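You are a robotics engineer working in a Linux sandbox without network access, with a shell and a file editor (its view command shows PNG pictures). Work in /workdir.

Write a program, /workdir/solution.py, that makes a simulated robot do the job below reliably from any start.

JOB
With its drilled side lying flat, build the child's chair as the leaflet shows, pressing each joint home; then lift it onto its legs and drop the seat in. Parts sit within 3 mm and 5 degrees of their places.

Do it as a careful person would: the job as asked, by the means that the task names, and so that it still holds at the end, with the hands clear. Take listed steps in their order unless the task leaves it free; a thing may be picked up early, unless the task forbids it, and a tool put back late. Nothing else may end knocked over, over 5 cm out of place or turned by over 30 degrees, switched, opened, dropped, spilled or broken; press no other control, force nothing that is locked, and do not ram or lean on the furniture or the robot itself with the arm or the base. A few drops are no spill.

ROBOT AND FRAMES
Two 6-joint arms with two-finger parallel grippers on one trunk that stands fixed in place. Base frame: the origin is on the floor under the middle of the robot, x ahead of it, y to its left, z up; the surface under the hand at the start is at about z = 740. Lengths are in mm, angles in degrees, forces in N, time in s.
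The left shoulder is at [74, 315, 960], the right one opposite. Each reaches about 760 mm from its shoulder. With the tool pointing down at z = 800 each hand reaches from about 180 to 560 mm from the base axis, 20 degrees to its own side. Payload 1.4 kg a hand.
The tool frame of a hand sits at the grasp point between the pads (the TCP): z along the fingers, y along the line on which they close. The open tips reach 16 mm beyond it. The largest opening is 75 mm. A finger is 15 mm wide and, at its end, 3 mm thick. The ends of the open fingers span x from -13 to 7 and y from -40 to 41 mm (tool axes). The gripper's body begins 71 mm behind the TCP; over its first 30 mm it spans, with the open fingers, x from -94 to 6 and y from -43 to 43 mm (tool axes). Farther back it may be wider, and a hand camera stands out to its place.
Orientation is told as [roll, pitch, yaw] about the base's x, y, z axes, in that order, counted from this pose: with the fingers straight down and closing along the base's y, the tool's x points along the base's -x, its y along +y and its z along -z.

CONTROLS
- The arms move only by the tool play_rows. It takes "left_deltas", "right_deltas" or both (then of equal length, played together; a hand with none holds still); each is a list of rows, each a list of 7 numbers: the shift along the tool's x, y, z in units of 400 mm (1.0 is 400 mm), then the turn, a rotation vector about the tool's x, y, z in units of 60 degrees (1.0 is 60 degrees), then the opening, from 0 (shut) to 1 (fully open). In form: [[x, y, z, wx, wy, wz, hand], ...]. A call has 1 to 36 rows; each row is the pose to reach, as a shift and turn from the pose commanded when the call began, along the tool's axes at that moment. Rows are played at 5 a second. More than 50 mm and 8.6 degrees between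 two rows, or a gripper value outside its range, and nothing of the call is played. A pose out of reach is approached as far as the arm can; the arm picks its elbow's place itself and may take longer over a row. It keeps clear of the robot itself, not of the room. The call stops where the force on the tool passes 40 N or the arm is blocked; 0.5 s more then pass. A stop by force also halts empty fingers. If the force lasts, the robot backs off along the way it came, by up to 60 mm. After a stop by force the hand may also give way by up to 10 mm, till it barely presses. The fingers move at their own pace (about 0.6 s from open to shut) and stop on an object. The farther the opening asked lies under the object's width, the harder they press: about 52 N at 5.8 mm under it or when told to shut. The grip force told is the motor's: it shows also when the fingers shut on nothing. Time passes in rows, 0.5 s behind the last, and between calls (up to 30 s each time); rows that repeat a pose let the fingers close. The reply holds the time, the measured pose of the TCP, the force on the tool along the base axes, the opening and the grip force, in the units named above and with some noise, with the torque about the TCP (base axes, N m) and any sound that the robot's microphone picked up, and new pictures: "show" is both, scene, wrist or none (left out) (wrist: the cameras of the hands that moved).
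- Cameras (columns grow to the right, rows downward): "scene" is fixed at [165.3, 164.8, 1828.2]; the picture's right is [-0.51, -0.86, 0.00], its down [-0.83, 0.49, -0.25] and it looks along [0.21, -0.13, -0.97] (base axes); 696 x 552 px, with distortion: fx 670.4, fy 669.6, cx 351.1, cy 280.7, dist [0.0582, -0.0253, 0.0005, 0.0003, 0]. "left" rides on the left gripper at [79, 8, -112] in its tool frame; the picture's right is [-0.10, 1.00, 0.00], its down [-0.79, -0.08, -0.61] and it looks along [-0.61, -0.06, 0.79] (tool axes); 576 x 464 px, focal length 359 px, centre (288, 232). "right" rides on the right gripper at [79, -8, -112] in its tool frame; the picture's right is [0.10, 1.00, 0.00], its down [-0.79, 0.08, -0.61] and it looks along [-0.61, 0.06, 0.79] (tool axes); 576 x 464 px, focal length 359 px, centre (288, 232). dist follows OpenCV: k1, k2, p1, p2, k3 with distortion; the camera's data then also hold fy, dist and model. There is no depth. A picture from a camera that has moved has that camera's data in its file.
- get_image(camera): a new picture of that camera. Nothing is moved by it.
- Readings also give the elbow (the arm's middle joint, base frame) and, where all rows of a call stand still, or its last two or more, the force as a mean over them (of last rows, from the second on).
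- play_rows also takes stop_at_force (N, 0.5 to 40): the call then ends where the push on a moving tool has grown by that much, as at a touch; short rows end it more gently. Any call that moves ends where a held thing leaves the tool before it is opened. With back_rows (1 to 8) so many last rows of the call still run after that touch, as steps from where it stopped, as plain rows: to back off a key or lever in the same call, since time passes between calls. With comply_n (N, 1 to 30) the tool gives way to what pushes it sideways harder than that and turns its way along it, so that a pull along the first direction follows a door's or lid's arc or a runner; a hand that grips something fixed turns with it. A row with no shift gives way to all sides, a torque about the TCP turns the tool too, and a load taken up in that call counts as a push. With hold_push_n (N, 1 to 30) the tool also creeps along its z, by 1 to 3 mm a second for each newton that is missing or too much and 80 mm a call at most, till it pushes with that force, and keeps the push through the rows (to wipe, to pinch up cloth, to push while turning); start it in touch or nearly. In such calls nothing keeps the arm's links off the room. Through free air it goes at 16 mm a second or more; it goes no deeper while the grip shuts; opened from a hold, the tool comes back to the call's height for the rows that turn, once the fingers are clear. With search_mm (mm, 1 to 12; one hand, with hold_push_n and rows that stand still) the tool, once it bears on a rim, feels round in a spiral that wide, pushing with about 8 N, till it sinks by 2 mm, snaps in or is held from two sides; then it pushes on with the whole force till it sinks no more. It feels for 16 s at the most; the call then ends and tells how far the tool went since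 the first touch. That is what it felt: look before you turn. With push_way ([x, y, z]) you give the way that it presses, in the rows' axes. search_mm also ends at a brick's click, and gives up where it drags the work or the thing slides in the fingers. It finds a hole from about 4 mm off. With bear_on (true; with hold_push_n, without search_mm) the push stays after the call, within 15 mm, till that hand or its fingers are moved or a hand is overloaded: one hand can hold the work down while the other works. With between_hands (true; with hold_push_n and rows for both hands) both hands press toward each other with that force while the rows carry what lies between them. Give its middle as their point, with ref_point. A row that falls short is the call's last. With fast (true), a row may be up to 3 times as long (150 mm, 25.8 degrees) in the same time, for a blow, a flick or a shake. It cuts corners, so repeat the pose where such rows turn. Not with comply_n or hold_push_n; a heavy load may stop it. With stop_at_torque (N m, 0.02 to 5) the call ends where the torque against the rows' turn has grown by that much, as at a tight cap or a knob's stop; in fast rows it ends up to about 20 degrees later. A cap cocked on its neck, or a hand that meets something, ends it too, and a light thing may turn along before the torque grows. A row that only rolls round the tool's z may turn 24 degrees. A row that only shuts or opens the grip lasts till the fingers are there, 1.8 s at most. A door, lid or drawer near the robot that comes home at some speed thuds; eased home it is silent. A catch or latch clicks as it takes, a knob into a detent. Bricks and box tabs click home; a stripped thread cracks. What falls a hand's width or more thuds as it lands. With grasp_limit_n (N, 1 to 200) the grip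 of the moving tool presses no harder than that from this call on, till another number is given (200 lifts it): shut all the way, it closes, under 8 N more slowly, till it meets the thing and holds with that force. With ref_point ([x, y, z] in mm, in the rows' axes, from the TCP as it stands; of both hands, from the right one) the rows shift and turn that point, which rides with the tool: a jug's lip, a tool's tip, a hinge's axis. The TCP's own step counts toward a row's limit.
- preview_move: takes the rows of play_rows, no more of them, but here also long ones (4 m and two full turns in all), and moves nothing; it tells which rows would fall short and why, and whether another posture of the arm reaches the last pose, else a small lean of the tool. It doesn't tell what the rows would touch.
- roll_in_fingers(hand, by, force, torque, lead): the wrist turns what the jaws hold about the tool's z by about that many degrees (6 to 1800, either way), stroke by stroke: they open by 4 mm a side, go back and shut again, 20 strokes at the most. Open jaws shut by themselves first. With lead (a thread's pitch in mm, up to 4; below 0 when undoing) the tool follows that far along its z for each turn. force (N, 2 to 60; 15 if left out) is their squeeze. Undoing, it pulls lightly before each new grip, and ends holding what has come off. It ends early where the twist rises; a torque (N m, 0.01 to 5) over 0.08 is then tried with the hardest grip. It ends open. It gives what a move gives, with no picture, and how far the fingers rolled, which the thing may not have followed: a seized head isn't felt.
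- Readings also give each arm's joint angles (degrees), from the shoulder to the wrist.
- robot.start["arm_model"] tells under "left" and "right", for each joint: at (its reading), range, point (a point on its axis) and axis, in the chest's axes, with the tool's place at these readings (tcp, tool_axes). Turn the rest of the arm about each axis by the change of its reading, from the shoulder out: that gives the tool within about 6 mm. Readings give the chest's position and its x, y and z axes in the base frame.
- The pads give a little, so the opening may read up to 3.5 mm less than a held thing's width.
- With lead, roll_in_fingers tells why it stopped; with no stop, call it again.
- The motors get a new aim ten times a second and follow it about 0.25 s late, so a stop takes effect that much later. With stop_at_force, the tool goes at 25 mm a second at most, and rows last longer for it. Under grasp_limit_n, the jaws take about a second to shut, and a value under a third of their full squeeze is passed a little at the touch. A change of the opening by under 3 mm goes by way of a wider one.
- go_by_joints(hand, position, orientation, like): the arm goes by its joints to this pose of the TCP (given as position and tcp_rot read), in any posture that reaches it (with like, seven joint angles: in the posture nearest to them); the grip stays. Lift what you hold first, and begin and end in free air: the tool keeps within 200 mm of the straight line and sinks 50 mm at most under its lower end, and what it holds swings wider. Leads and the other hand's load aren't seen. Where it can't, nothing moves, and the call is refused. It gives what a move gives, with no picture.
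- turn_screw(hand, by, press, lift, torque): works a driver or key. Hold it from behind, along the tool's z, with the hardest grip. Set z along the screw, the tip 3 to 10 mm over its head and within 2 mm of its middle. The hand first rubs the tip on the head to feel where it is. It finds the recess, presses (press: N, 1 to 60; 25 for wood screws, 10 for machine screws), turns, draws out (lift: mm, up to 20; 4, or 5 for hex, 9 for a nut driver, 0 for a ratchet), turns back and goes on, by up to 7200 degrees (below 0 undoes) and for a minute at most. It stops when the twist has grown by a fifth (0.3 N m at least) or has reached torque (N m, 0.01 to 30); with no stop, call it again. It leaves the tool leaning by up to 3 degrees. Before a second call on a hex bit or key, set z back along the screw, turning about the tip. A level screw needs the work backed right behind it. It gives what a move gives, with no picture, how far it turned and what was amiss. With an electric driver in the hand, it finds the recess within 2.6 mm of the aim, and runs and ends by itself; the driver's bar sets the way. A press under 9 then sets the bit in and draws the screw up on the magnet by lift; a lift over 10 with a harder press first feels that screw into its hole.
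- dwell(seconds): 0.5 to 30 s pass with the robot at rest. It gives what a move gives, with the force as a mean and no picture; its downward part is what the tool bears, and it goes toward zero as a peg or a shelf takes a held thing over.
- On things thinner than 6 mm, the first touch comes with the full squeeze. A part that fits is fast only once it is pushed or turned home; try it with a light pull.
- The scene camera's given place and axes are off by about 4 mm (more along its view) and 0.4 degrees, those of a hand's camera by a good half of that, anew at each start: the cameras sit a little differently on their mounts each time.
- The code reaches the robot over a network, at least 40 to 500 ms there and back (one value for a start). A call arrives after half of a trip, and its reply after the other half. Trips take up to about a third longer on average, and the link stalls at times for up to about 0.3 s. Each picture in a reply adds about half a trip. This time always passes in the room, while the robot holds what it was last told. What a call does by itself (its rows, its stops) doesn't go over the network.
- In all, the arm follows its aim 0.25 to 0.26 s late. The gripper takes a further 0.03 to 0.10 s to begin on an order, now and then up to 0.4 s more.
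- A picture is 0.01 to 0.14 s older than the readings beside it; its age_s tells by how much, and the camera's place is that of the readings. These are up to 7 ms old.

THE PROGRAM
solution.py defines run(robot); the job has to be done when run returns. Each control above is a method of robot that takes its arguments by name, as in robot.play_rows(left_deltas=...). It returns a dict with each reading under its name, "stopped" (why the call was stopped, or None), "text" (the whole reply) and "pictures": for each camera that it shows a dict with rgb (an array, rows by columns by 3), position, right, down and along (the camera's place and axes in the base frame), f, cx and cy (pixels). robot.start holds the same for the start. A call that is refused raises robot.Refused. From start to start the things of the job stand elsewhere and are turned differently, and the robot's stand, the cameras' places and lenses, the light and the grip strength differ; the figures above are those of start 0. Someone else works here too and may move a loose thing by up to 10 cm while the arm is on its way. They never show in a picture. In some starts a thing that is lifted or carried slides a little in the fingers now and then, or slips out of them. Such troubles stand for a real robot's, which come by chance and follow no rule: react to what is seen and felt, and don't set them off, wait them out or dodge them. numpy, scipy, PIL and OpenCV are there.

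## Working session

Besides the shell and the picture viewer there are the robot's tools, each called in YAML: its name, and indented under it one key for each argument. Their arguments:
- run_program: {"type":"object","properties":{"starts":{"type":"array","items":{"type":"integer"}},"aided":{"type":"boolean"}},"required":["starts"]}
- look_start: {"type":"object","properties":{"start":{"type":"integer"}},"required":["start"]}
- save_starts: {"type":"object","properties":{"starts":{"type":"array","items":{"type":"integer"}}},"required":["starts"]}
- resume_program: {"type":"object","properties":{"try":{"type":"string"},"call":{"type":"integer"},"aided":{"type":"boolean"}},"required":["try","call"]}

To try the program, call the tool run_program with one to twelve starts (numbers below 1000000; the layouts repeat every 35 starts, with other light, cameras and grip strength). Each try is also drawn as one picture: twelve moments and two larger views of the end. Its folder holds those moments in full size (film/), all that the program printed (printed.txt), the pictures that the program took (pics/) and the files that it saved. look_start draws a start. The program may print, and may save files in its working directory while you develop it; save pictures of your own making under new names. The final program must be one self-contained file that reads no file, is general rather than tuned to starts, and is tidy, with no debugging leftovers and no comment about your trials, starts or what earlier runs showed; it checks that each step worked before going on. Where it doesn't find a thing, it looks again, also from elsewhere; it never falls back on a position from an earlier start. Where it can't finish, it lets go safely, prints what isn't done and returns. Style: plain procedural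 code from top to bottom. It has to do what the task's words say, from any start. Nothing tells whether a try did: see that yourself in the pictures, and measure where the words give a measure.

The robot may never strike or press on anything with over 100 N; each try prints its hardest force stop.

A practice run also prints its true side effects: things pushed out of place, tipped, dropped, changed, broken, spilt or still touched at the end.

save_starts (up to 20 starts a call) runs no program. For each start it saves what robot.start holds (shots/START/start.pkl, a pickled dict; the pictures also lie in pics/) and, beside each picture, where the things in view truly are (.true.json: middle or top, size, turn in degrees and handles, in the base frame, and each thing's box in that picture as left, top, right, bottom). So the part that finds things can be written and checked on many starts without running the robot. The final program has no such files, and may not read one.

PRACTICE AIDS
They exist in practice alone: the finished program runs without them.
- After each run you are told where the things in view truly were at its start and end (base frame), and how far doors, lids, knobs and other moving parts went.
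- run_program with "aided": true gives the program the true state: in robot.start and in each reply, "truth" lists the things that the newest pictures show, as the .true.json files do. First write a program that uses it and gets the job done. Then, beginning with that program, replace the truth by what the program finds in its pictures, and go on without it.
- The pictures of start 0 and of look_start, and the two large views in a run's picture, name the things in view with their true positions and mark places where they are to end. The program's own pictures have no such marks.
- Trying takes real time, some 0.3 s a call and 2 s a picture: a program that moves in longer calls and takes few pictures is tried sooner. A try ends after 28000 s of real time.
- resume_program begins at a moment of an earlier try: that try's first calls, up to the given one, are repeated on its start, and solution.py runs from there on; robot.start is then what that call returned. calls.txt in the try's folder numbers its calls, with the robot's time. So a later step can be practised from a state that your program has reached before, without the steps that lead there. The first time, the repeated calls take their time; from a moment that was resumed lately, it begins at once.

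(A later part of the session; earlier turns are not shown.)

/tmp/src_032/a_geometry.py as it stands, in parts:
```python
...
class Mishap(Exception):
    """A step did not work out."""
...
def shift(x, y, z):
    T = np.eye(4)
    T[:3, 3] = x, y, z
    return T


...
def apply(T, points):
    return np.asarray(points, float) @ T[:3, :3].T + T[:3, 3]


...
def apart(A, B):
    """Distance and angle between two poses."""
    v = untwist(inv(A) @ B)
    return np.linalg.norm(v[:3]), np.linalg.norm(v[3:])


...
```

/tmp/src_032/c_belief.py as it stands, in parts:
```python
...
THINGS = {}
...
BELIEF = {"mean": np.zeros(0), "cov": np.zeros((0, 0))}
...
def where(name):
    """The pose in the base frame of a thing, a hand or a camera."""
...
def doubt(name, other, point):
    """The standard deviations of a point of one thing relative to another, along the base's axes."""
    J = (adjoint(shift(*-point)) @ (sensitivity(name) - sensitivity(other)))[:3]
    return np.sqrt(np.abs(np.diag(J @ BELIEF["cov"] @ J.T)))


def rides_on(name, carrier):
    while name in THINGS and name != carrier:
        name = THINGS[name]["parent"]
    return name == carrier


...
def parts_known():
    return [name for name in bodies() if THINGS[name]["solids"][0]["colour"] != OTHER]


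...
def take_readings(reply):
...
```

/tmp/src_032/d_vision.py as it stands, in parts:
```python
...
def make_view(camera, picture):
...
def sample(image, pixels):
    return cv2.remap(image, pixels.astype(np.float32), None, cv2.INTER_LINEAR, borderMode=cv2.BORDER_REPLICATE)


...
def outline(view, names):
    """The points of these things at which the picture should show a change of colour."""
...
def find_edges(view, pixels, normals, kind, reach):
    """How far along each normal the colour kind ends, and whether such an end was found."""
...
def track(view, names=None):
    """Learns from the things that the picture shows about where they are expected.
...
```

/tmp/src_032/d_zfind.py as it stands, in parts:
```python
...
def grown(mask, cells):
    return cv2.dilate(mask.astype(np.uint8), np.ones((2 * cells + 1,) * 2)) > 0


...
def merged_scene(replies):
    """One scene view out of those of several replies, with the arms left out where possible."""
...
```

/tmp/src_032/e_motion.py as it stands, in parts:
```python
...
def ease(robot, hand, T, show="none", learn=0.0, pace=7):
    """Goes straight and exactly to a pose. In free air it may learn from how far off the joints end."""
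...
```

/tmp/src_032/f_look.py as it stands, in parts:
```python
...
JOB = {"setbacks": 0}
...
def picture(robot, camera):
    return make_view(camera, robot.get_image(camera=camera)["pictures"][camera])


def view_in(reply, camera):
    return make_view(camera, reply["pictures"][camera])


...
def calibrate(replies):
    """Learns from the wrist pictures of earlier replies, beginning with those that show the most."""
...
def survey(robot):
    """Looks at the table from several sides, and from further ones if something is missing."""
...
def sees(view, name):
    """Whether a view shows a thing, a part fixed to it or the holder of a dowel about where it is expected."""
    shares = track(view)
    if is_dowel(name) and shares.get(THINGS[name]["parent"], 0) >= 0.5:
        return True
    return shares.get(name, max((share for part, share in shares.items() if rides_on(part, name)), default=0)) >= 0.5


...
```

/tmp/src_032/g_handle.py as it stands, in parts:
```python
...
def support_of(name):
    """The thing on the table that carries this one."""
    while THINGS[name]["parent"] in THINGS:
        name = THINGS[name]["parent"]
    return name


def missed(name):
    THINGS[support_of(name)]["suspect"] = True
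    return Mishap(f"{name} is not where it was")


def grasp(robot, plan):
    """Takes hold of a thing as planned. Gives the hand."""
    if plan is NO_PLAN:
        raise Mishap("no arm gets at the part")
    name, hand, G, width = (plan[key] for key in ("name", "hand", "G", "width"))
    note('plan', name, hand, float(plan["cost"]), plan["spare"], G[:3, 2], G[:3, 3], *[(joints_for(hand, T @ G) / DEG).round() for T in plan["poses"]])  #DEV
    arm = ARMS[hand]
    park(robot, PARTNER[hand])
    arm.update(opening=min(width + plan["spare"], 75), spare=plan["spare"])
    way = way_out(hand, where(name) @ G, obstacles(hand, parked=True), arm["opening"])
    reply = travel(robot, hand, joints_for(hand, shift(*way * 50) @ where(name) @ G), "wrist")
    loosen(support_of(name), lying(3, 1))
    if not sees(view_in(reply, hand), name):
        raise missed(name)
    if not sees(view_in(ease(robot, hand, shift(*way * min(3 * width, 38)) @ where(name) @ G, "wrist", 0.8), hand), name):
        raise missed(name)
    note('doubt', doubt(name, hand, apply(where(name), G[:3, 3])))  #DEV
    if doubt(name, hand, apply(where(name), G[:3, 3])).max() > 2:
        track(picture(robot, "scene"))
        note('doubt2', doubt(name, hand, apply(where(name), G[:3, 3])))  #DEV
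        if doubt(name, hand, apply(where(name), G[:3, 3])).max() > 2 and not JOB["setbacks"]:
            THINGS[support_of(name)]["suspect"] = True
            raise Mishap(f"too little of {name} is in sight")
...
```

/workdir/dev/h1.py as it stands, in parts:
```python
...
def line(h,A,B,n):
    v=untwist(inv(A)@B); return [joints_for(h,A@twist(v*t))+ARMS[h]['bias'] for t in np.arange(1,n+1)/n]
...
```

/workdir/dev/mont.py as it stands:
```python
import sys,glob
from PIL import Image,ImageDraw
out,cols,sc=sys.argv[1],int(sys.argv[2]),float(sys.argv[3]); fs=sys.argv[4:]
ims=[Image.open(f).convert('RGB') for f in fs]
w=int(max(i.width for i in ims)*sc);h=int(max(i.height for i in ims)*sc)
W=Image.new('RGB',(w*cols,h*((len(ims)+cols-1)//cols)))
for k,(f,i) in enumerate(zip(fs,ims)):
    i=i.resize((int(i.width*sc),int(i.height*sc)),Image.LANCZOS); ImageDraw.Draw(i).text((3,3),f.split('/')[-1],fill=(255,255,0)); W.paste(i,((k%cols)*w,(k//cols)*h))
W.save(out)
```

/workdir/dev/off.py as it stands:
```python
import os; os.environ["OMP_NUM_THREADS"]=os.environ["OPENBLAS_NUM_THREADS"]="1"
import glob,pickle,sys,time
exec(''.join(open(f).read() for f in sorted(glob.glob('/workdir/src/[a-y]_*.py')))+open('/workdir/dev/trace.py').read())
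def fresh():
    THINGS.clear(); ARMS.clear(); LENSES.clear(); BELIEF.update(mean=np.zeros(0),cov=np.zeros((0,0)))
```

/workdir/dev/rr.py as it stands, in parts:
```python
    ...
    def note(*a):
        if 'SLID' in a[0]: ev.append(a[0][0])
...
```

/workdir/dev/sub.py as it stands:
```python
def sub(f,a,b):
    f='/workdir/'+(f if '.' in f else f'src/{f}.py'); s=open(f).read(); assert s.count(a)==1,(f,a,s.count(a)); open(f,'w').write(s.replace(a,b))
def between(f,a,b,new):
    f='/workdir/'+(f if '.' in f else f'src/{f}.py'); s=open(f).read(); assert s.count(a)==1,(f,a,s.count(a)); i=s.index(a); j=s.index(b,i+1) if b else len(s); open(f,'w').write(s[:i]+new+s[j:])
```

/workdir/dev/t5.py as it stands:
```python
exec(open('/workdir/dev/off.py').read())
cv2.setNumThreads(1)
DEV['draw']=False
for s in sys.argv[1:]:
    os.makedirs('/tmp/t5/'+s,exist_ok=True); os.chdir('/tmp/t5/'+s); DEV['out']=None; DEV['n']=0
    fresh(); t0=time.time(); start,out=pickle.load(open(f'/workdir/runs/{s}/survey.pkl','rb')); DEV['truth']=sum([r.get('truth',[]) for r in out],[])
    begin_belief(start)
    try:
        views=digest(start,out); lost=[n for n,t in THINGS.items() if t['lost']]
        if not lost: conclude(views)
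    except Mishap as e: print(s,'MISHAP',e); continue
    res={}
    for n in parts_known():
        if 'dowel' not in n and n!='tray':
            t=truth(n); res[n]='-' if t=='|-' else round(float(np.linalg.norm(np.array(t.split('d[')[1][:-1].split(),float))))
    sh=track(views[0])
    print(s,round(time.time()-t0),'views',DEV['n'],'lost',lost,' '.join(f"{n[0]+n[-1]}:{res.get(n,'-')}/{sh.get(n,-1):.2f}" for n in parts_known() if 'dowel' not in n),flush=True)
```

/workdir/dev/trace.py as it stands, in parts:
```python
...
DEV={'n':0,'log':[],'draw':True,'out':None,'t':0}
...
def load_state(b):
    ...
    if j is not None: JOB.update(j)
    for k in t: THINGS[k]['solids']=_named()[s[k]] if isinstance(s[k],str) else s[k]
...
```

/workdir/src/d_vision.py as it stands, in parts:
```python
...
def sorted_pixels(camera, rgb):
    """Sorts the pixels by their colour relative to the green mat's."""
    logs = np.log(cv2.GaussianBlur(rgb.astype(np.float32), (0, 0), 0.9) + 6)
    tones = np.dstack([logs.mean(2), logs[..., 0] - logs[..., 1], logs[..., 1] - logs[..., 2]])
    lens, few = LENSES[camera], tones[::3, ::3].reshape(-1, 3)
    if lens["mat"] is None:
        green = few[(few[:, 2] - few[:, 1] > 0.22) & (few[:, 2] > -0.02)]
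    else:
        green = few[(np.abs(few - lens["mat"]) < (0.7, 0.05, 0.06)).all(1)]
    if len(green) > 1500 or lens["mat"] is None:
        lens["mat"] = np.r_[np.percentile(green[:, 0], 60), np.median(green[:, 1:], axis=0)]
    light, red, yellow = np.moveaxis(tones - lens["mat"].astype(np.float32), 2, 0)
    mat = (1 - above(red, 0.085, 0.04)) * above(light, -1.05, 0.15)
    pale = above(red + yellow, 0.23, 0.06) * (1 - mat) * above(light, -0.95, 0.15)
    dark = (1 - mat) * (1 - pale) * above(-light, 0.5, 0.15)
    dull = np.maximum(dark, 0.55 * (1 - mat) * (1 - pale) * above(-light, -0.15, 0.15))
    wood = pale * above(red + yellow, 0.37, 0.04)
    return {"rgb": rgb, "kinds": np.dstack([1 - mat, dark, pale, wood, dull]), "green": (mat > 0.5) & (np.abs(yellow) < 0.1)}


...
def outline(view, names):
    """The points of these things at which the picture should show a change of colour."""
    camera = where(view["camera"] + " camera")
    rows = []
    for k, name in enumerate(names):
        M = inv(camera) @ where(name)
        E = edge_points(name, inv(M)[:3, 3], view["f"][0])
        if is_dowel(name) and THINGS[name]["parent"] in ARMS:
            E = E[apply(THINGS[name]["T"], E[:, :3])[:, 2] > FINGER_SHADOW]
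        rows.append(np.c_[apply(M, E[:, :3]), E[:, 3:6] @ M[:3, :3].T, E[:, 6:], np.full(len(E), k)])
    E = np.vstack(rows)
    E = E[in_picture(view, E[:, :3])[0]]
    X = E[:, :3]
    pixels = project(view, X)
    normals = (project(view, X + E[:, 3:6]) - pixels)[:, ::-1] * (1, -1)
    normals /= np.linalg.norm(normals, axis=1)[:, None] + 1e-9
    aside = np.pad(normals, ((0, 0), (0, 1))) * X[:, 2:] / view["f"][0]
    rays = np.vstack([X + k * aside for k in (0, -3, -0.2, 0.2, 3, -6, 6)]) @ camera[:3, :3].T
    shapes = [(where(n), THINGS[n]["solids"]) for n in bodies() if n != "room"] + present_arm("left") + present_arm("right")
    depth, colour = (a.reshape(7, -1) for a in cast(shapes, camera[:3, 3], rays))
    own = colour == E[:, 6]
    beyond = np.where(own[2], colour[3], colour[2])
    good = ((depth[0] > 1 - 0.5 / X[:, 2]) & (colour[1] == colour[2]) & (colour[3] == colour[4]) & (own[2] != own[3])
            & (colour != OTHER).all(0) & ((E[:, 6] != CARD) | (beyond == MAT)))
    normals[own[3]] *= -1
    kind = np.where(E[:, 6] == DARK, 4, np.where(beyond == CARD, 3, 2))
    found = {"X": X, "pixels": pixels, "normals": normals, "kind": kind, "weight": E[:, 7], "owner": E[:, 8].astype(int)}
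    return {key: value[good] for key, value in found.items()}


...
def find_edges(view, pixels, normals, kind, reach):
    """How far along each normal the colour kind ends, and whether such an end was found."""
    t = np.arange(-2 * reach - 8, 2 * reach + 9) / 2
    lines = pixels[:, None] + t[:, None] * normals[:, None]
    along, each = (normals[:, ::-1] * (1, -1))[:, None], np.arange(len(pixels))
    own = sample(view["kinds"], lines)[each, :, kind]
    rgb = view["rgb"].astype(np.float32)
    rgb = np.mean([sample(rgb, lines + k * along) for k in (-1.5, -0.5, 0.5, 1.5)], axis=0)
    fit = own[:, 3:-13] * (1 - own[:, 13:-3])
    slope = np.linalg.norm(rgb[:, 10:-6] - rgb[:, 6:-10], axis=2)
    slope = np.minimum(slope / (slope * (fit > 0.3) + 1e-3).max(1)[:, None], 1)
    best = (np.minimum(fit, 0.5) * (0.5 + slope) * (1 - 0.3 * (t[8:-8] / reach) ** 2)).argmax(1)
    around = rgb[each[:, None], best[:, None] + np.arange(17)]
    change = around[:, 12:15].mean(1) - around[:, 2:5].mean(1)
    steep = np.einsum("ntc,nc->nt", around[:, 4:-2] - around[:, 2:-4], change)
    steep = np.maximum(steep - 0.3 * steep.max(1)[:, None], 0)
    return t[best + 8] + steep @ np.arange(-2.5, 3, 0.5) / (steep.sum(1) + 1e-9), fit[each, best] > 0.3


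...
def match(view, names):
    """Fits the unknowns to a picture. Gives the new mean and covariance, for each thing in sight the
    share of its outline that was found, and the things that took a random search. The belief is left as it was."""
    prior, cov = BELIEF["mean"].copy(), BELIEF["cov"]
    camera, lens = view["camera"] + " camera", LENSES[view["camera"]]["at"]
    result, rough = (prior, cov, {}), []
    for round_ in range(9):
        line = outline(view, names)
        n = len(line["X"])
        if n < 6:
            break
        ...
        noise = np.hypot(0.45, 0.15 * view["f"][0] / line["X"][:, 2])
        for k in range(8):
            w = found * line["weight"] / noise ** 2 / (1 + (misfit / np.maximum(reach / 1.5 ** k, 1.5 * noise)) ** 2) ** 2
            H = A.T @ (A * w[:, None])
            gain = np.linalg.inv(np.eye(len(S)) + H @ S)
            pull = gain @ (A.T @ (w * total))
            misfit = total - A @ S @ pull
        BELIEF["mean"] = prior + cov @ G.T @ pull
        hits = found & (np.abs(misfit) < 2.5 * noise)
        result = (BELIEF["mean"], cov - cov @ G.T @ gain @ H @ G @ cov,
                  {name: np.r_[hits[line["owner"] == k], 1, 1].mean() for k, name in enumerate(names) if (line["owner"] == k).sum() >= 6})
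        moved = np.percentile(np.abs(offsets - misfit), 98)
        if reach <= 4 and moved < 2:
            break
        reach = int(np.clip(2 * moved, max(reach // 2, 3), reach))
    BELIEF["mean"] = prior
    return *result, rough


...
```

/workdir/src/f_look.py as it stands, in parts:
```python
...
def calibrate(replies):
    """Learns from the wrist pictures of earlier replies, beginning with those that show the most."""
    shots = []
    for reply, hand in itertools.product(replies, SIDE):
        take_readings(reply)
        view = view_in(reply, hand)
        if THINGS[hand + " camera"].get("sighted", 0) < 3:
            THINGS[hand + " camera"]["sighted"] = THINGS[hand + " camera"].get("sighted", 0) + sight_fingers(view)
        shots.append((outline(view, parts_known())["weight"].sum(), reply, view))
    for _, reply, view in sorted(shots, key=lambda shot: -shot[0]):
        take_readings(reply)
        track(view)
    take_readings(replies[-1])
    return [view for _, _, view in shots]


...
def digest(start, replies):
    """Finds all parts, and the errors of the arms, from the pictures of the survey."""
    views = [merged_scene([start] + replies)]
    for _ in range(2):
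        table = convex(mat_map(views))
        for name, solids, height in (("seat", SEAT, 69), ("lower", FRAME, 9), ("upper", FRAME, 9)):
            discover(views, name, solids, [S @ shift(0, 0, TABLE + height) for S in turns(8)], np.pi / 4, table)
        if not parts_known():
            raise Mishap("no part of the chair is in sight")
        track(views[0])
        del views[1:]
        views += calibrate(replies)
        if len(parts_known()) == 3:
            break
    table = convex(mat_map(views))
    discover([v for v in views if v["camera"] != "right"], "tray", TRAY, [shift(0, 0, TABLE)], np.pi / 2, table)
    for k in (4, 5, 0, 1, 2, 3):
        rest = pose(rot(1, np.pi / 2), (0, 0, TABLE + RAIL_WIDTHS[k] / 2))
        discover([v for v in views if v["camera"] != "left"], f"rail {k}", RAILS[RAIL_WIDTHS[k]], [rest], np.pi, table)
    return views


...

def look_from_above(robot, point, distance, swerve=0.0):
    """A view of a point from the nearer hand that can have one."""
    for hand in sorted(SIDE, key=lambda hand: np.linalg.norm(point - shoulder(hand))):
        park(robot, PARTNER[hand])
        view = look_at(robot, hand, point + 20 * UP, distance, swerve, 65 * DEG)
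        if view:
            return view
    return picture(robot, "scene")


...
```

```bash
cd /workdir && python3 - <<'F'
exec(open('/workdir/dev/sub.py').read())
sub('f_look','''    for _, reply, view in sorted(shots, key=lambda shot: -shot[0]):
        take_readings(reply)
        track(view)
''','''    for _, reply, view in sorted(shots, key=lambda shot: -shot[0]):
        take_readings(reply)
        view["shares"] = track(view)
''')
sub('f_look','''    """Finds all parts, and the errors of the arms, from the pictures of the survey."""
    views = [merged_scene([start] + replies)]
    for _ in range(2):
''','''    """Finds all parts, and the errors of the arms, from the pictures of the survey.
    A large part whose outline most views do not bear out is sought anew."""
    views = [merged_scene([start] + replies)]
    for _ in range(3):
''')
sub('f_look','''        track(views[0])
        del views[1:]
        views += calibrate(replies)
''','''        views[0]["shares"] = track(views[0])
        views[1:] = calibrate(replies)
        for name in parts_known():
            THINGS[name]["lost"] = sum(view["shares"].get(name, 0.5) - 0.5 for view in views) <= 0
''')
F
python3 dev/t5.py 032_start2031; grep -E "cand|view" /tmp/t5/032_start2031/notes.txt | cut -c1-150; cat /tmp/rp1.txt; tail -3 /tmp/rp/032_start2033/notes.txt
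```

```text
032_start2031 89 views 35 lost [] st:13/1.00 lr:7/0.98 ur:-/0.96 ty:-/0.76 r4:-/0.97 r5:-/1.00 r0:6/0.88 r1:7/0.98 r2:-/0.98 r3:-/1.00
[0s c0]     cand seat [ 568.23 -376.35  809.  ] 0.19 1.02 24361.09 0.98
[0s c0]     cand seat [ 582.29 -385.31  809.  ] 92.81 0.93 21224.78 0.9
[0s c0]     cand seat [ 581.62 -386.44  809.  ] 93.27 0.96 21234.63 0.89
[0s c0]     cand seat [ 567.77 -377.32  809.  ] -179.6 0.95 23848.1 0.97
[0s c0]     cand seat [ 300.42 -365.91  809.  ] 174.7 0.67 5271.05 0.14
[0s c0]     cand seat [ 567.88 -377.01  809.  ] -179.76 0.96 23858.32 0.97
[0s c0]     cand seat [ 582.5  -388.19  809.  ] -87.68 0.97 20930.98 0.89
[0s c0]     cand seat [ 582.76 -386.2   809.  ] -87.35 0.97 20905.53 0.89
[0s c0]     cand seat [ 568.51 -376.31  809.  ] 0.18 1.0 24361.18 0.98
[0s c0]     cand lower [397.81 -78.92 749.  ] -0.84 0.91 7175.74 0.59
[0s c0]     cand lower [390.   169.36 749.  ] 1.15 0.85 5276.4 0.71
[0s c0]     cand lower [390.44 169.78 749.  ] 0.99 0.79 5286.82 0.72
[0s c0]     cand lower [397.87 -78.55 749.  ] -0.77 0.66 7184.76 0.59
[0s c0]     cand lower [ 307.48 -223.06  749.  ] 45.02 0.48 8380.43 0.57
[0s c0]     cand lower [ 331.45 -225.93  749.  ] 80.42 0.45 8297.7 0.48
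[0s c0]     cand lower [ 308.36 -222.66  749.  ] 46.76 0.43 8380.68 0.57
[0s c0]     cand lower [ 259.23 -232.64  749.  ] 83.91 0.4 6555.64 0.45
[0s c0]     cand lower [ 331.41 -228.82  749.  ] 80.69 0.38 8313.17 0.48
[0s c0]     cand lower [ 299.61 -245.45  749.  ] 99.82 0.55 9813.42 0.49
[0s c0]     cand lower [ 304.12 -252.96  749.  ] 98.34 0.5 9897.96 0.49
[0s c0]     cand lower [ 299.82 -250.98  749.  ] 100.5 0.45 9865.8 0.49
[0s c0]     cand lower [708.68  17.63 749.  ] 128.2 0.42 1048.16 0.13
[0s c0]     cand lower [ 303.52 -249.4   749.  ] 99.51 0.39 9940.98 0.49
[0s c0]     cand lower [333.03 169.45 749.  ] -178.99 0.59 2650.61 0.42
[0s c0]     cand lower [ 214.57 -266.53  749.  ] 174.71 0.57 10535.17 0.68
[0s c0]     cand lower [ 222.01 -266.51  749.  ] 171.39 0.51 10492.41 0.67
[0s c0]     cand lower [337.76 -62.67 749.  ] 176.58 0.46 1141.02 0.11
[0s c0]     cand lower [707.75  19.97 749.  ] 128.46 0.43 1044.46 0.13
[0s c0]     cand lower [333.2  169.52 749.  ] -178.62 0.59 2640.13 0.42
[0s c0]     cand lower [332.85 170.21 749.  ] -178.86 0.56 2643.35 0.42
[0s c0]     cand lower [ 216.17 -266.93  749.  ] 176.11 0.56 10561.39 0.69
[0s c0]     cand lower [ 217.65 -266.11  749.  ] 174.43 0.51 10543.89 0.68
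[0s c0]     cand lower [337.99 -68.04 749.  ] 177.28 0.48 1121.05 0.11
[0s c0]     cand lower [ 335.74 -311.57  749.  ] -91.4 0.48 4083.11 0.25
[0s c0]     cand lower [ 243.56 -318.32  749.  ] -98.11 0.38 4206.2 0.41
[0s c0]     cand lower [ 334.06 -313.4   749.  ] -90.49 0.35 4134.33 0.25
[0s c0]     cand lower [ 342.54 -244.83  749.  ] -92.13 0.34 2666.51 0.19
[0s c0]     cand lower [ 333.78 -312.98  749.  ] -90.33 0.5 4178.49 0.25
[0s c0]     cand lower [ 393.06 -264.18  749.  ] -54.32 0.42 3645.76 0.2
[0s c0]     cand lower [ 342.39 -303.66  749.  ] -69.48 0.42 5642.77 0.3
[0s c0]     cand lower [ 317.06 -311.72  749.  ] -79.3 0.37 4006.68 0.24
[0s c0]     cand lower [ 320.91 -225.07  749.  ] -72.08 0.36 2556.57 0.18
[0s c0]     cand lower [397.84 -78.5  749.  ] -0.81 0.87 7185.63 0.59
[0s c0]     cand lower [388.73 170.11 749.  ] 1.12 0.84 5295.9 0.72
[0s c0]     cand lower [390.08 170.43 749.  ] 1.07 0.69 5281.17 0.72
[0s c0]     cand lower [396.94 -78.88 749.  ] -1.31 0.61 7148.2 0.59
[0s c0]     cand upper [388.74 170.67 749.  ] 1.11 0.85 5293.22 0.72
[0s c0]     cand upper [388.82 170.35 749.  ] 1.05 0.79 5306.15 0.72
[0s c0]     cand upper [398.   -78.95 749.  ] -0.9 0.78 4743.83 0.39
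[0s c0]     cand upper [397.36 -79.32 749.  ] -1.18 0.63 4721.21 0.39
[0s c0]     cand upper [ 306.21 -259.84  749.  ] 94.48 0.37 4207.94 0.21
[0s c0]     cand upper [ 342.52 -223.    749.  ] 77.23 0.3 2846.57 0.17
[0s c0]     cand upper [ 300.55 -259.99  749.  ] 98.79 0.43 4889.32 0.24
[0s c0]     cand upper [708.27  16.57 749.  ] 128.92 0.42 1049.36 0.13
[0s c0]     cand upper [ 302.14 -260.44  749.  ] 98.86 0.37 4872.71 0.23
[0s c0]     cand upper [707.37  15.03 749.  ] 129.07 0.35 1048.85 0.13
[0s c0]     cand upper [711.72  21.97 749.  ] 129.23 0.35 1042.58 0.13
[0s c0]     cand upper [332.74 169.45 749.  ] -179.23 0.59 2648.51 0.42
[0s c0]     cand upper [338.53 -67.96 749.  ] 177.05 0.45 256.65 0.03
[0s c0]     cand upper [707.3   14.79 749.  ] 129.0 0.43 1049.48 0.13
[0s c0]     cand upper [332.81 169.5  749.  ] -179.04 0.59 2645.8 0.42
[0s c0]     cand upper [332.59 167.77 749.  ] -178.82 0.56 2621.05 0.42
[0s c0]     cand upper [337.55 -55.95 749.  ] 177.44 0.47 209.73 0.02
[0s c0]     cand upper [ 336.52 -309.33  749.  ] -91.77 0.38 592.85 0.04
[0s c0]     cand upper [ 350.42 -242.73  749.  ] -90.64 0.3 654.51 0.05
[0s c0]     cand upper [ 343.86 -309.57  749.  ] -67.71 0.41 1914.93 0.1
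[0s c0]     cand upper [ 349.94 -305.17  749.  ] -66.78 0.36 1903.21 0.1
[0s c0]     cand upper [ 346.34 -245.52  749.  ] -92.34 0.3 752.27 0.05
[0s c0]     cand upper [389.17 170.84 749.  ] 1.19 0.84 5277.87 0.72
[0s c0]     cand upper [397.17 -77.48 749.  ] -0.37 0.75 4729.52 0.39
[0s c0]     cand upper [388.59 170.4  749.  ] 1.1 0.69 5294.11 0.72
[0s c0]     cand upper [397.35 -79.44 749.  ] -1.3 0.62 4735.36 0.39
[0s c0]   view 1 scene 3 lower:0.14
[0s c0]   view 2 right 3 lower:0.14
[0s c0]   view 3 left 2 lower:0.21
[0s c0]   view 4 left 3 lower:0.37
[0s c0]   view 5 right 3 lower:0.18
[0s c0]   view 6 right 3 lower:0.29
[0s c0]   view 7 left 3 lower:0.42
[0s c0]   view 8 right 2 lower:0.17
[0s c0]   view 9 right 2 lower:0.43
[0s c0]   view 10 left 1 
[0s c0]   view 11 right 2 lower:0.19
[0s c0]   view 12 right 2 
[0s c0]   view 13 left 1 
[0s c0]   view 14 left 1 
[0s c0]   view 15 left 0 
[0s c0]   view 16 left 0 
[0s c0]   view 17 right 0 
[0s c0]     cand lower [394.   -74.91 749.  ] -0.33 1.11 107293.09 0.82
[0s c0]     cand lower [ 287.68 -204.18  749.  ] 94.07 0.37 -5246.92 -0.04
[0s c0]     cand lower [ 287.4 -204.   749. ] 94.17 0.41 -5198.11 -0.04
[0s c0]     cand lower [ 298.01 -271.12  749.  ] 99.99 0.34 -13239.81 -0.1
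[0s c0]     cand lower [ 317.82 -204.76  749.  ] 86.5 0.31 -24583.88 -0.19
[0s c0]     cand lower [337.37 -74.61 749.  ] 179.71 0.52 -11530.25 -0.09
[0s c0]     cand lower [336.77 -74.82 749.  ] 179.71 0.56 -11663.49 -0.09
[0s c0]     cand lower [ 336.14 -260.4   749.  ] -93.0 0.36 -41364.2 -0.31
[0s c0]     cand lower [ 336.52 -319.99  749.  ] -90.31 0.32 -19065.76 -0.14
[0s c0]     cand lower [ 336.88 -319.44  749.  ] -90.28 0.34 -18972.09 -0.14
[0s c0]     cand lower [ 338.86 -260.92  749.  ] -92.73 0.32 -41442.31 -0.31
[0s c0]     cand lower [394.   -75.16 749.  ] -0.46 1.0 107131.94 0.82
[0s c0]   view 18 scene 3 
[0s c0]   view 19 left 3 
[0s c0]   view 20 left 3 
[0s c0]   view 21 right 3 
[0s c0]   view 22 left 2 
[0s c0]   view 23 right 2 
[0s c0]   view 24 right 3 
[0s c0]   view 25 right 3 
[0s c0]   view 26 right 3 
[0s c0]   view 27 right 2 
[0s c0]   view 28 left 1 
[0s c0]   view 29 left 1 
[0s c0]   view 30 right 1 
[0s c0]   view 31 left 2 
[0s c0]   view 32 left 0 
[0s c0]   view 33 left 0 
[0s c0]   view 34 right 0 
[0s c0]     cand tray [486.03 234.   740.  ] 0.2 1.27 37164.2 0.9
[0s c0]     cand rail 4 [ 379.56 -548.    764.  ] 173.68 1.2 23441.64 0.82
[0s c0]     cand rail 4 [ 326.6  -432.74  764.  ] -0.1 1.17 32145.51 0.73
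[0s c0]     cand rail 5 [ 379.64 -547.79  764.  ] 173.5 1.2 23510.94 0.82
[0s c0]     cand rail 0 [ 304.37 -300.    758.  ] 5.17 1.19 24620.63 0.97
[0s c0]     cand rail 0 [ 330.08 -233.47  758.  ] 174.28 1.05 26015.29 0.97
[0s c0]     cand rail 1 [ 329.3 -233.6  758. ] 174.37 1.05 24972.26 0.93
[0s c0]     cand rail 2 [ 308.97 -349.43  749.  ] 0.23 1.33 23717.25 0.9
[0s c0]     cand rail 2 [ 300.64 -390.46  749.  ] -0.18 1.15 22194.0 0.77
[0s c0]     cand rail 3 [ 300.28 -390.7   749.  ] -0.18 1.18 21756.26 0.75
[0s c0]   view 35 scene 22 
Setback: the right arm cannot bring rail 3 to its place.
Setback: rail 3 is not where it was.
Setback: rail 3 is not where it was.
Setback: rail 3 is not where it was.
Setback: rail 3 is not where it was.
Setback: rail 3 is not where it was.
Not done: press on the stretchers; press on the back rails; put six dowels in the rails; put on the second side; press its joints home; lift the chair onto its legs; drop the seat in.
032_start2033 301 301 165 209.3854866027832
[1048s c300] placed [np.float64(0.36363636363636365), np.float64(0.25), np.float64(0.2558139534883721), np.float64(0.2553191489361702)] |- |lower T[373, -6, 749] y-96 t0 d[-3.9  1.5  0. ]
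[1048s c300] SETBACK fit_rail (3,) rail 3 is not where it was
[1048s c300] CHECKPOINT setback
```

```bash
cd /workdir && python3 - <<'F'
exec(open('/workdir/dev/sub.py').read())
sub('d_vision','''    return {"rgb": rgb, "kinds": np.dstack([1 - mat, dark, pale, wood, dull]), "green": (mat > 0.5) & (np.abs(yellow) < 0.1)}
''','''    green, patch = (mat > 0.5) & (np.abs(yellow) < 0.1), np.ones((7, 7))
    blank = ~grown(~green, 3) & (cv2.dilate(light, patch) - cv2.erode(light, patch) < 0.15)
    return {"rgb": rgb, "kinds": np.dstack([1 - mat, dark, pale, wood, dull]), "green": green, "blank": blank.astype(np.float32)}
''')
sub('d_vision','''    return t[best + 8] + steep @ np.arange(-2.5, 3, 0.5) / (steep.sum(1) + 1e-9), fit[each, best] > 0.3
''','''    found = (fit[each, best] > 0.3) & (np.linalg.norm(change, axis=1) > 10)
    return t[best + 8] + steep @ np.arange(-2.5, 3, 0.5) / (steep.sum(1) + 1e-9), found
''')
sub('d_vision','''    share of its outline that was found, and the things that took a random search. The belief is left as it was."""''',
'''    share of its outline that was found, less twice the share that lies on blank mat, and the things
    that took a random search. The belief is left as it was."""''')
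sub('d_vision','''        hits = found & (np.abs(misfit) < 2.5 * noise)
        result = (BELIEF["mean"], cov - cov @ G.T @ gain @ H @ G @ cov,
                  {name: np.r_[hits[line["owner"] == k], 1, 1].mean() for k, name in enumerate(names) if (line["owner"] == k).sum() >= 6})
''','''        hits = (found & (np.abs(misfit) < 2.5 * noise)) - 2 * ~found * sample(view["blank"], line["pixels"][None])[0]
        shares = {name: max(np.r_[hits[line["owner"] == k], 1, 1].mean(), 0) for k, name in enumerate(names) if (line["owner"] == k).sum() >= 6}
        result = BELIEF["mean"], cov - cov @ G.T @ gain @ H @ G @ cov, shares
''')
F
cat > dev/re2.py <<'F'
# re-matches the recorded views with the present sources
exec(open('/workdir/dev/off.py').read())
import json
from PIL import Image
cv2.setNumThreads(1)
R=sys.argv[1]; D=f'/workdir/runs/{R}'; os.makedirs('/tmp/re2',exist_ok=True); os.chdir('/tmp/re2'); DEV['draw']=False
rec=pickle.load(open(f'/tmp/rp/{R}/rec.pkl','rb')); lo,hi=(int(sys.argv[2]),int(sys.argv[3])) if len(sys.argv)>2 else (0,9999)
d=[]
for n,f,caller,old in rec:
    if not lo<=n<=hi or not f: continue
    fresh(); load_state(open(f'/tmp/rp/{R}/s{n:03d}.pkl','rb').read())
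    v=make_view(f[4:],dict(json.load(open(f'{D}/pics/{f}.json')),rgb=np.array(Image.open(f'{D}/pics/{f}.png').convert('RGB'))))
    new=track(v)
    d+=[new[k]-old[k] for k in new if k in old]
    ch=[f"{k}[{THINGS[k]['parent']}]:{old[k]:.2f}>{new[k]:.2f}" for k in new if k in old and THINGS[k]['parent']!='tray' and abs(new[k]-old[k])>.1 and min(new[k],old[k])<.6]
    if ch: print(n,f,caller,*ch)
print(R,len(d),np.percentile(d,(1,5,25,50,75,95,99)))
F
python3 dev/re2.py 032_start2033 0 125; cat /tmp/rp1.txt | tail -2
```

```text
62 131_right sees rail 2[None]:0.74>0.58
87 194_right sees rail 5[None]:0.58>0.38
88 195_right sees rail 5[None]:0.59>0.35
89 199_right check_hold rail 5[None]:0.67>0.27
102 230_right sees rail 3[None]:0.56>0.03
103 231_right sees rail 3[None]:0.62>0.03
104 234_right check_hold rail 3[right]:0.34>0.00
105 235_right check_hold rail 3[right]:0.76>0.33
109 239_left check_hold rail 3[right]:0.25>0.00
114 245_right check_hold rail 3[right]:0.48>0.00
115 249_right sees rail 3[None]:0.76>0.47
116 252_scene review rail 3[None]:0.52>0.00
117 253_right sees rail 3[None]:0.77>0.48
118 254_right sees rail 3[None]:0.72>0.38
119 257_right check_hold rail 3[right]:0.63>0.00
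120 259_right check_hold rail 3[right]:0.80>0.50
122 261_right line_up rail 3[right]:0.24>0.00
123 263_left check_hold rail 3[right]:0.14>0.00
032_start2033 978 [-0.34 -0.04  0.    0.    0.    0.    0.05]
Not done: press on the stretchers; press on the back rails; put six dowels in the rails; put on the second side; press its joints home; lift the chair onto its legs; drop the seat in.
032_start2033 301 301 165 209.3854866027832
```

```bash
cd /workdir && python3 dev/mont.py v/m.png 2 0.7 runs/032_start2033/v087_right.jpg runs/032_start2033/v089_right.jpg runs/032_start2033/v062_right.jpg runs/032_start2033/v092_right.jpg
```

```text
(no output)
```

View /workdir/v/m.png

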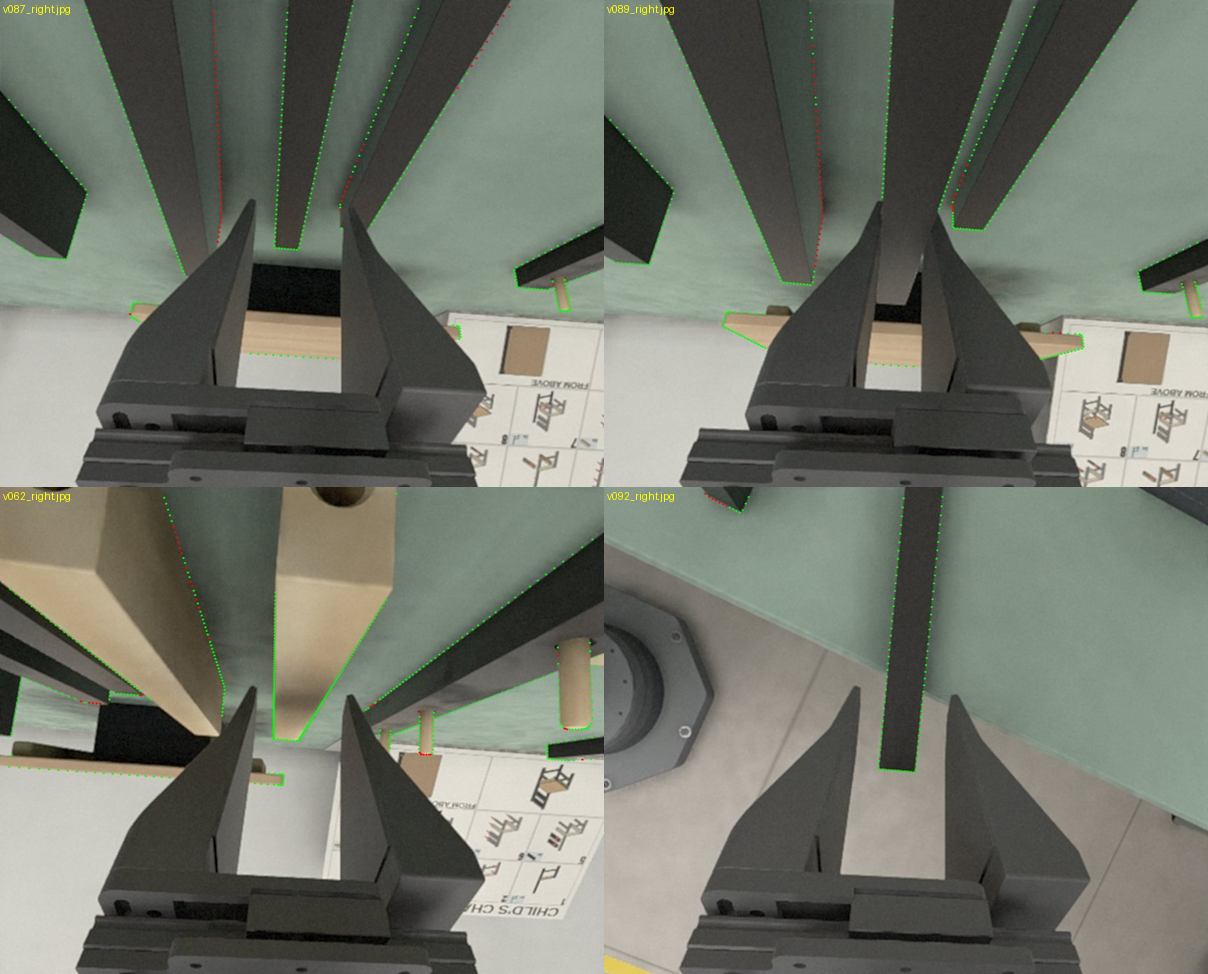

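```bash
cd /workdir && python3 - <<'F'
exec(open('/workdir/dev/sub.py').read())
sub('d_vision','''    blank = ~grown(~green, 3) & (cv2''','''    blank = ~grown(~green, 3) & (light > -0.35) & (cv2''')
F
python3 dev/re2.py 032_start2033 60 120; cat /tmp/rp1.txt | tail -2
```

```text
62 131_right sees rail 2[None]:0.74>0.58
102 230_right sees rail 3[None]:0.56>0.03
103 231_right sees rail 3[None]:0.62>0.05
104 234_right check_hold rail 3[right]:0.34>0.00
105 235_right check_hold rail 3[right]:0.76>0.32
109 239_left check_hold rail 3[right]:0.25>0.00
114 245_right check_hold rail 3[right]:0.48>0.00
115 249_right sees rail 3[None]:0.76>0.47
116 252_scene review rail 3[None]:0.52>0.00
117 253_right sees rail 3[None]:0.77>0.48
118 254_right sees rail 3[None]:0.72>0.38
119 257_right check_hold rail 3[right]:0.63>0.00
120 259_right check_hold rail 3[right]:0.80>0.50
032_start2033 557 [-0.4  -0.05  0.    0.    0.    0.    0.06]
Not done: press on the stretchers; press on the back rails; put six dowels in the rails; put on the second side; press its joints home; lift the chair onto its legs; drop the seat in.
032_start2033 301 301 165 209.3854866027832
```

```bash
cd /workdir && cat > dev/re3.py <<'F'
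# shifts a lying rail's belief along its length before the grasp views
exec(open('/workdir/dev/off.py').read())
import json,re
from PIL import Image
cv2.setNumThreads(1)
os.makedirs('/tmp/re2',exist_ok=True); os.chdir('/tmp/re2'); DEV['draw']=False
for R in sys.argv[1:]:
    D=f'/workdir/runs/{R}'; rec={r[0]:r for r in pickle.load(open(f'/tmp/rp/{R}/rec.pkl','rb'))}
    cur=None
    for l in open(D+'/notes.txt'):
        m=re.search(r'\] plan (rail \d|lower|upper|seat) (\w+)',l)
        if m: cur=m[1],m[2]
        m=re.search(r' view (\d+) ',l)
        if m and cur:
            n=int(m[1]); name,hand=cur; cur=None
            if n not in rec: continue
            f=rec[n][1]; out=[]
            for s in (0,-60,-30,-20,-12,12,20,30,60):
                fresh(); load_state(open(f'/tmp/rp/{R}/s{n:03d}.pkl','rb').read())
                if THINGS[name]['parent'] is not None or rides_on('upper',name) and name!='upper': break
                T0=where(name); THINGS[name]['T']=THINGS[name]['T']@(shift(0,0,s) if 'rail' in name else shift(s,0,0))
                v=make_view(f[4:],dict(json.load(open(f'{D}/pics/{f}.json')),rgb=np.array(Image.open(f'{D}/pics/{f}.png').convert('RGB'))))
                sh=track(v).get(name,0); db=doubt(name,hand,where(name)[:3,3]).max(); e=apart(where(name),T0)[0]
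                out.append(f"{s}:"+('miss' if sh<.5 else 'doubt' if db>2 else 'ok' if e<6 else f'BAD{e:.0f}({sh:.2f})'))
            if out: print(R,n,name,*out,flush=True)
F
python3 dev/re3.py 032_start2033; cat /tmp/rp1.txt | tail -2
```

```text
032_start2033 18 lower 0:ok -60:miss -30:ok -20:ok -12:ok 12:ok 20:ok 30:ok 60:miss
032_start2033 61 rail 0 0:ok -60:doubt -30:BAD28(0.79) -20:doubt -12:doubt 12:doubt 20:doubt 30:doubt 60:doubt
032_start2033 73 rail 1 0:ok -60:doubt -30:BAD28(0.92) -20:doubt -12:doubt 12:doubt 20:doubt 30:doubt 60:doubt
032_start2033 87 rail 2 0:ok -60:BAD58(0.76) -30:doubt -20:doubt -12:doubt 12:doubt 20:doubt 30:doubt 60:doubt
032_start2033 92 rail 2 0:ok -60:BAD56(0.77) -30:doubt -20:doubt -12:ok 12:ok 20:ok 30:ok 60:doubt
032_start2033 102 rail 3 0:miss -60:BAD77(0.97) -30:miss -20:miss -12:miss 12:miss 20:miss 30:miss 60:miss
032_start2033 117 rail 3 0:miss -60:BAD58(1.00) -30:BAD57(1.00) -20:miss -12:miss 12:doubt 20:miss 30:miss 60:miss
Not done: press on the stretchers; press on the back rails; put six dowels in the rails; put on the second side; press its joints home; lift the chair onto its legs; drop the seat in.
032_start2033 301 301 165 209.3854866027832
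```

```bash
cd /workdir && cat > /tmp/dbg.py <<'F'
exec(open('/workdir/dev/off.py').read())
import json,re
from PIL import Image
os.chdir('/tmp/re2')
R='032_start2033'; D=f'/workdir/runs/{R}'; rec={r[0]:r for r in pickle.load(open(f'/tmp/rp/{R}/rec.pkl','rb'))}
for n,name,s in ((61,'rail 0',-30),(73,'rail 1',-30),(87,'rail 2',-60),(92,'rail 2',-60)):
    f=rec[n][1]; fresh(); load_state(open(f'/tmp/rp/{R}/s{n:03d}.pkl','rb').read())
    THINGS[name]['T']=THINGS[name]['T']@shift(0,0,s)
    v=make_view(f[4:],dict(json.load(open(f'{D}/pics/{f}.json')),rgb=np.array(Image.open(f'{D}/pics/{f}.png').convert('RGB'))))
    print(doubt(name,'right',where(name)[:3,3]),track(v).get(name),doubt(name,'right',where(name)[:3,3]))
F
python3 /tmp/dbg.py; python3 dev/mont.py v/m.png 2 0.7 /tmp/re2/v00[1-4]_right.jpg
```

```text
[3.99 3.28 1.69] 0.7880794701986755 [2.03 0.16 0.23]
[3.13 3.08 0.67] 0.91775 [1.49 0.18 0.2 ]
[3.12 3.09 0.62] 0.7573529411764706 [1.96 0.17 0.23]
[3.2  3.22 0.77] 0.7710843373493976 [0.67 0.48 0.62]
```

View /workdir/v/m.png

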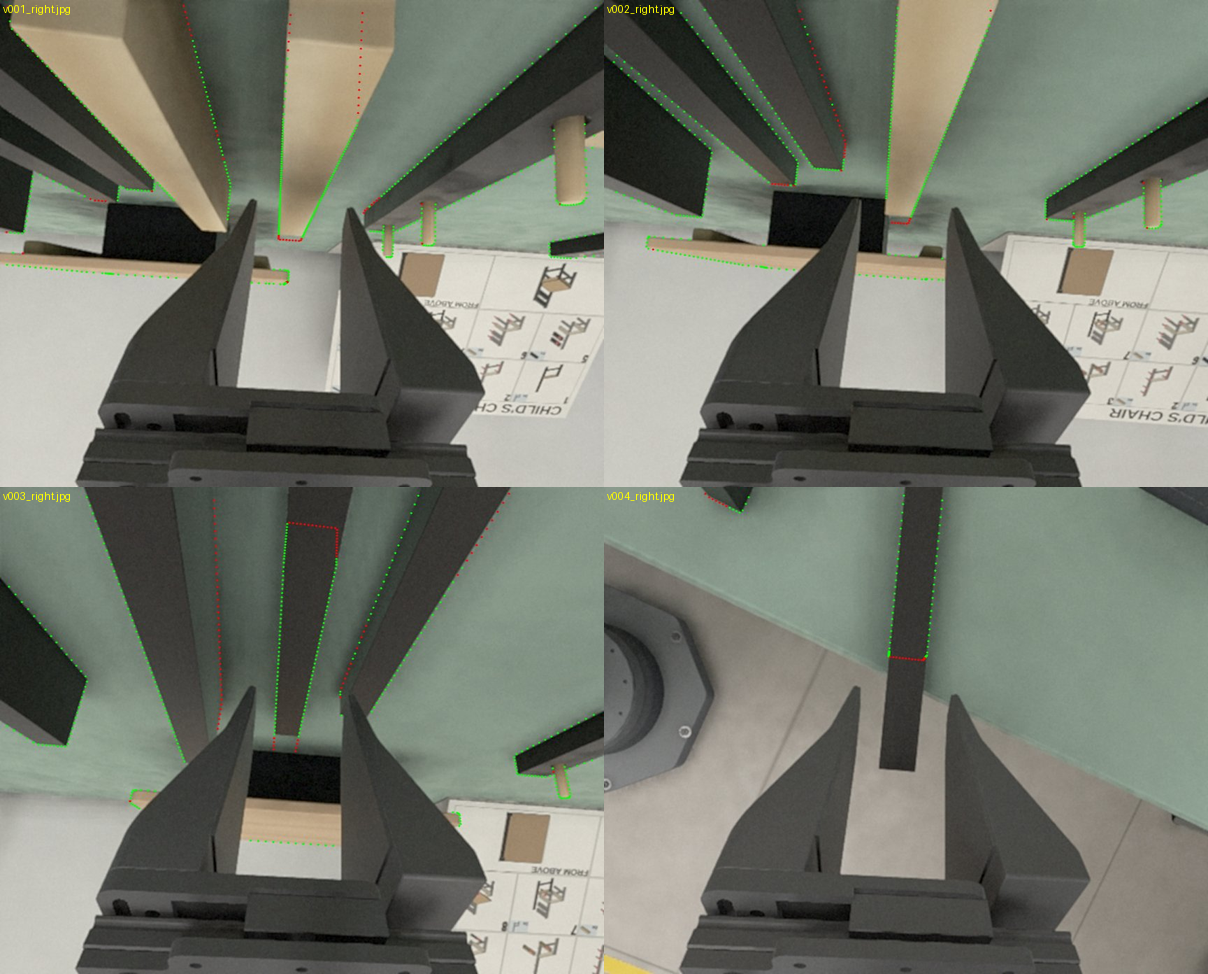

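```bash
cd /workdir && python3 - <<'F'
exec(open('/workdir/dev/sub.py').read())
sub('d_vision','''    found = {"X": X, "pixels": pixels, "normals": normals, "kind": kind, "weight": E[:, 7], "owner": E[:, 8].astype(int)}
''','''    found = {"X": X, "along": E[:, 3:6], "pixels": pixels, "normals": normals, "kind": kind, "weight": E[:, 7],
             "owner": E[:, 8].astype(int)}
''')
sub('f_look','''def look_from_above(''','''def shows_ends(view, name):
    """Whether a view bears out the ends of a rail; its sides look the same after a shift along it."""
    line = outline(view, [name])
    across = np.abs(line["along"] @ view["T"][:3, :3].T @ where(name)[:3, 2]) < 0.5
    if across.sum() < 4:
        return False
    offsets, found = find_edges(view, line["pixels"][across], line["normals"][across], line["kind"][across], 3)
    note('ends', across.sum(), np.mean(found & (np.abs(offsets) < 1.5)))  #DEV
    return np.mean(found & (np.abs(offsets) < 1.5)) >= 0.5


def look_from_above(''')
between('g_handle','''    if not sees(view_in(ease(robot, hand, shift(*way * min(3 * width, 38))''','''    for _ in range(3):
        ease(robot, hand, where(name) @ G, learn=0.4)''','''    nearer = view_in(ease(robot, hand, shift(*way * min(3 * width, 38)) @ where(name) @ G, "wrist", 0.8), hand)
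    if not sees(nearer, name):
        raise missed(name)
    if leaves_doubt(nearer):
        scene = picture(robot, "scene")
        track(scene)
        if leaves_doubt(scene) and not JOB["setbacks"]:
            THINGS[support_of(name)]["suspect"] = True
            raise Mishap(f"too little of {name} is in sight")
''')
sub('g_handle','''    """Takes hold of a thing as planned. Gives the hand."""
''','''    """Takes hold of a thing as planned. Gives the hand."""
    def leaves_doubt(view):
        note('doubt', view["camera"], doubt(name, hand, apply(where(name), G[:3, 3])))  #DEV
        loose_rail = name.startswith("rail") and THINGS[name]["parent"] is None
        return loose_rail and not shows_ends(view, name) or doubt(name, hand, apply(where(name), G[:3, 3])).max() > 2

''')
F
sed -n '/^def grasp/,/^def is_heavy/p' src/g_handle.py; sed -i "s/'doubt' if db>2 else/'doubt' if db>2 else 'ends' if 'rail' in name and not shows_ends(v,name) else/" dev/re3.py; python3 dev/re3.py 032_start2033; cat /tmp/rp1.txt | tail -2
```

```text
def grasp(robot, plan):
    """Takes hold of a thing as planned. Gives the hand."""
    def leaves_doubt(view):
        note('doubt', view["camera"], doubt(name, hand, apply(where(name), G[:3, 3])))  #DEV
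        loose_rail = name.startswith("rail") and THINGS[name]["parent"] is None
        return loose_rail and not shows_ends(view, name) or doubt(name, hand, apply(where(name), G[:3, 3])).max() > 2

    if plan is NO_PLAN:
        raise Mishap("no arm gets at the part")
    name, hand, G, width = (plan[key] for key in ("name", "hand", "G", "width"))
    note('plan', name, hand, float(plan["cost"]), plan["spare"], G[:3, 2], G[:3, 3], *[(joints_for(hand, T @ G) / DEG).round() for T in plan["poses"]])  #DEV
    arm = ARMS[hand]
    park(robot, PARTNER[hand])
    arm.update(opening=min(width + plan["spare"], 75), spare=plan["spare"])
    way = way_out(hand, where(name) @ G, obstacles(hand, parked=True), arm["opening"])
    reply = travel(robot, hand, joints_for(hand, shift(*way * 50) @ where(name) @ G), "wrist")
    loosen(support_of(name), lying(3, 1))
    if not sees(view_in(reply, hand), name):
        raise missed(name)
    nearer = view_in(ease(robot, hand, shift(*way * min(3 * width, 38)) @ where(name) @ G, "wrist", 0.8), hand)
    if not sees(nearer, name):
        raise missed(name)
    if leaves_doubt(nearer):
        scene = picture(robot, "scene")
        track(scene)
        if leaves_doubt(scene) and not JOB["setbacks"]:
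            THINGS[support_of(name)]["suspect"] = True
            raise Mishap(f"too little of {name} is in sight")
    for _ in range(3):
        ease(robot, hand, where(name) @ G, learn=0.4)
        if not 1.2 + width / 20 < apart(where(hand), where(name) @ G)[0] < 7:
            break
    if apart(where(hand), where(name) @ G)[0] > 5:
        raise missed(name)
    set_jaws(robot, hand, 0)
    note('grasped', name, arm['gap'], truth(name))  #DEV
    if not width - 4.5 < arm["gap"] < width + 3:
        if is_dowel(name) and arm["gap"] < 3 and JOB["setbacks"]:
            attach(name, None)
        raise missed(name)
    arm.update({"holds": name, "width": arm["gap"], "empty bias": arm["bias"], "source": (THINGS[name]["parent"], THINGS[name]["T"])})
    attach(name, hand)
    loosen(name, spread((0.4, 1.2, 0.4), 1.5), where(hand))
    return hand


def is_heavy(hand):
032_start2033 18 lower 0:ok -60:miss -30:ok -20:ok -12:ok 12:ok 20:ok 30:ok 60:miss
032_start2033 61 rail 0 0:ok -60:doubt -30:ends -20:doubt -12:doubt 12:doubt 20:doubt 30:doubt 60:doubt
032_start2033 73 rail 1 0:ok -60:doubt -30:ends -20:doubt -12:doubt 12:doubt 20:doubt 30:doubt 60:doubt
032_start2033 87 rail 2 0:ok -60:ends -30:doubt -20:doubt -12:doubt 12:doubt 20:doubt 30:doubt 60:doubt
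032_start2033 92 rail 2 0:ok -60:ends -30:doubt -20:doubt -12:ok 12:ok 20:ok 30:ok 60:doubt
032_start2033 102 rail 3 0:miss -60:BAD77(0.97) -30:miss -20:miss -12:miss 12:miss 20:miss 30:miss 60:miss
032_start2033 117 rail 3 0:miss -60:BAD58(1.00) -30:BAD57(1.00) -20:miss -12:miss 12:doubt 20:miss 30:miss 60:miss
The chair stands, with its seat in.
032_start2032 501 501 233 229.9468035697937
```

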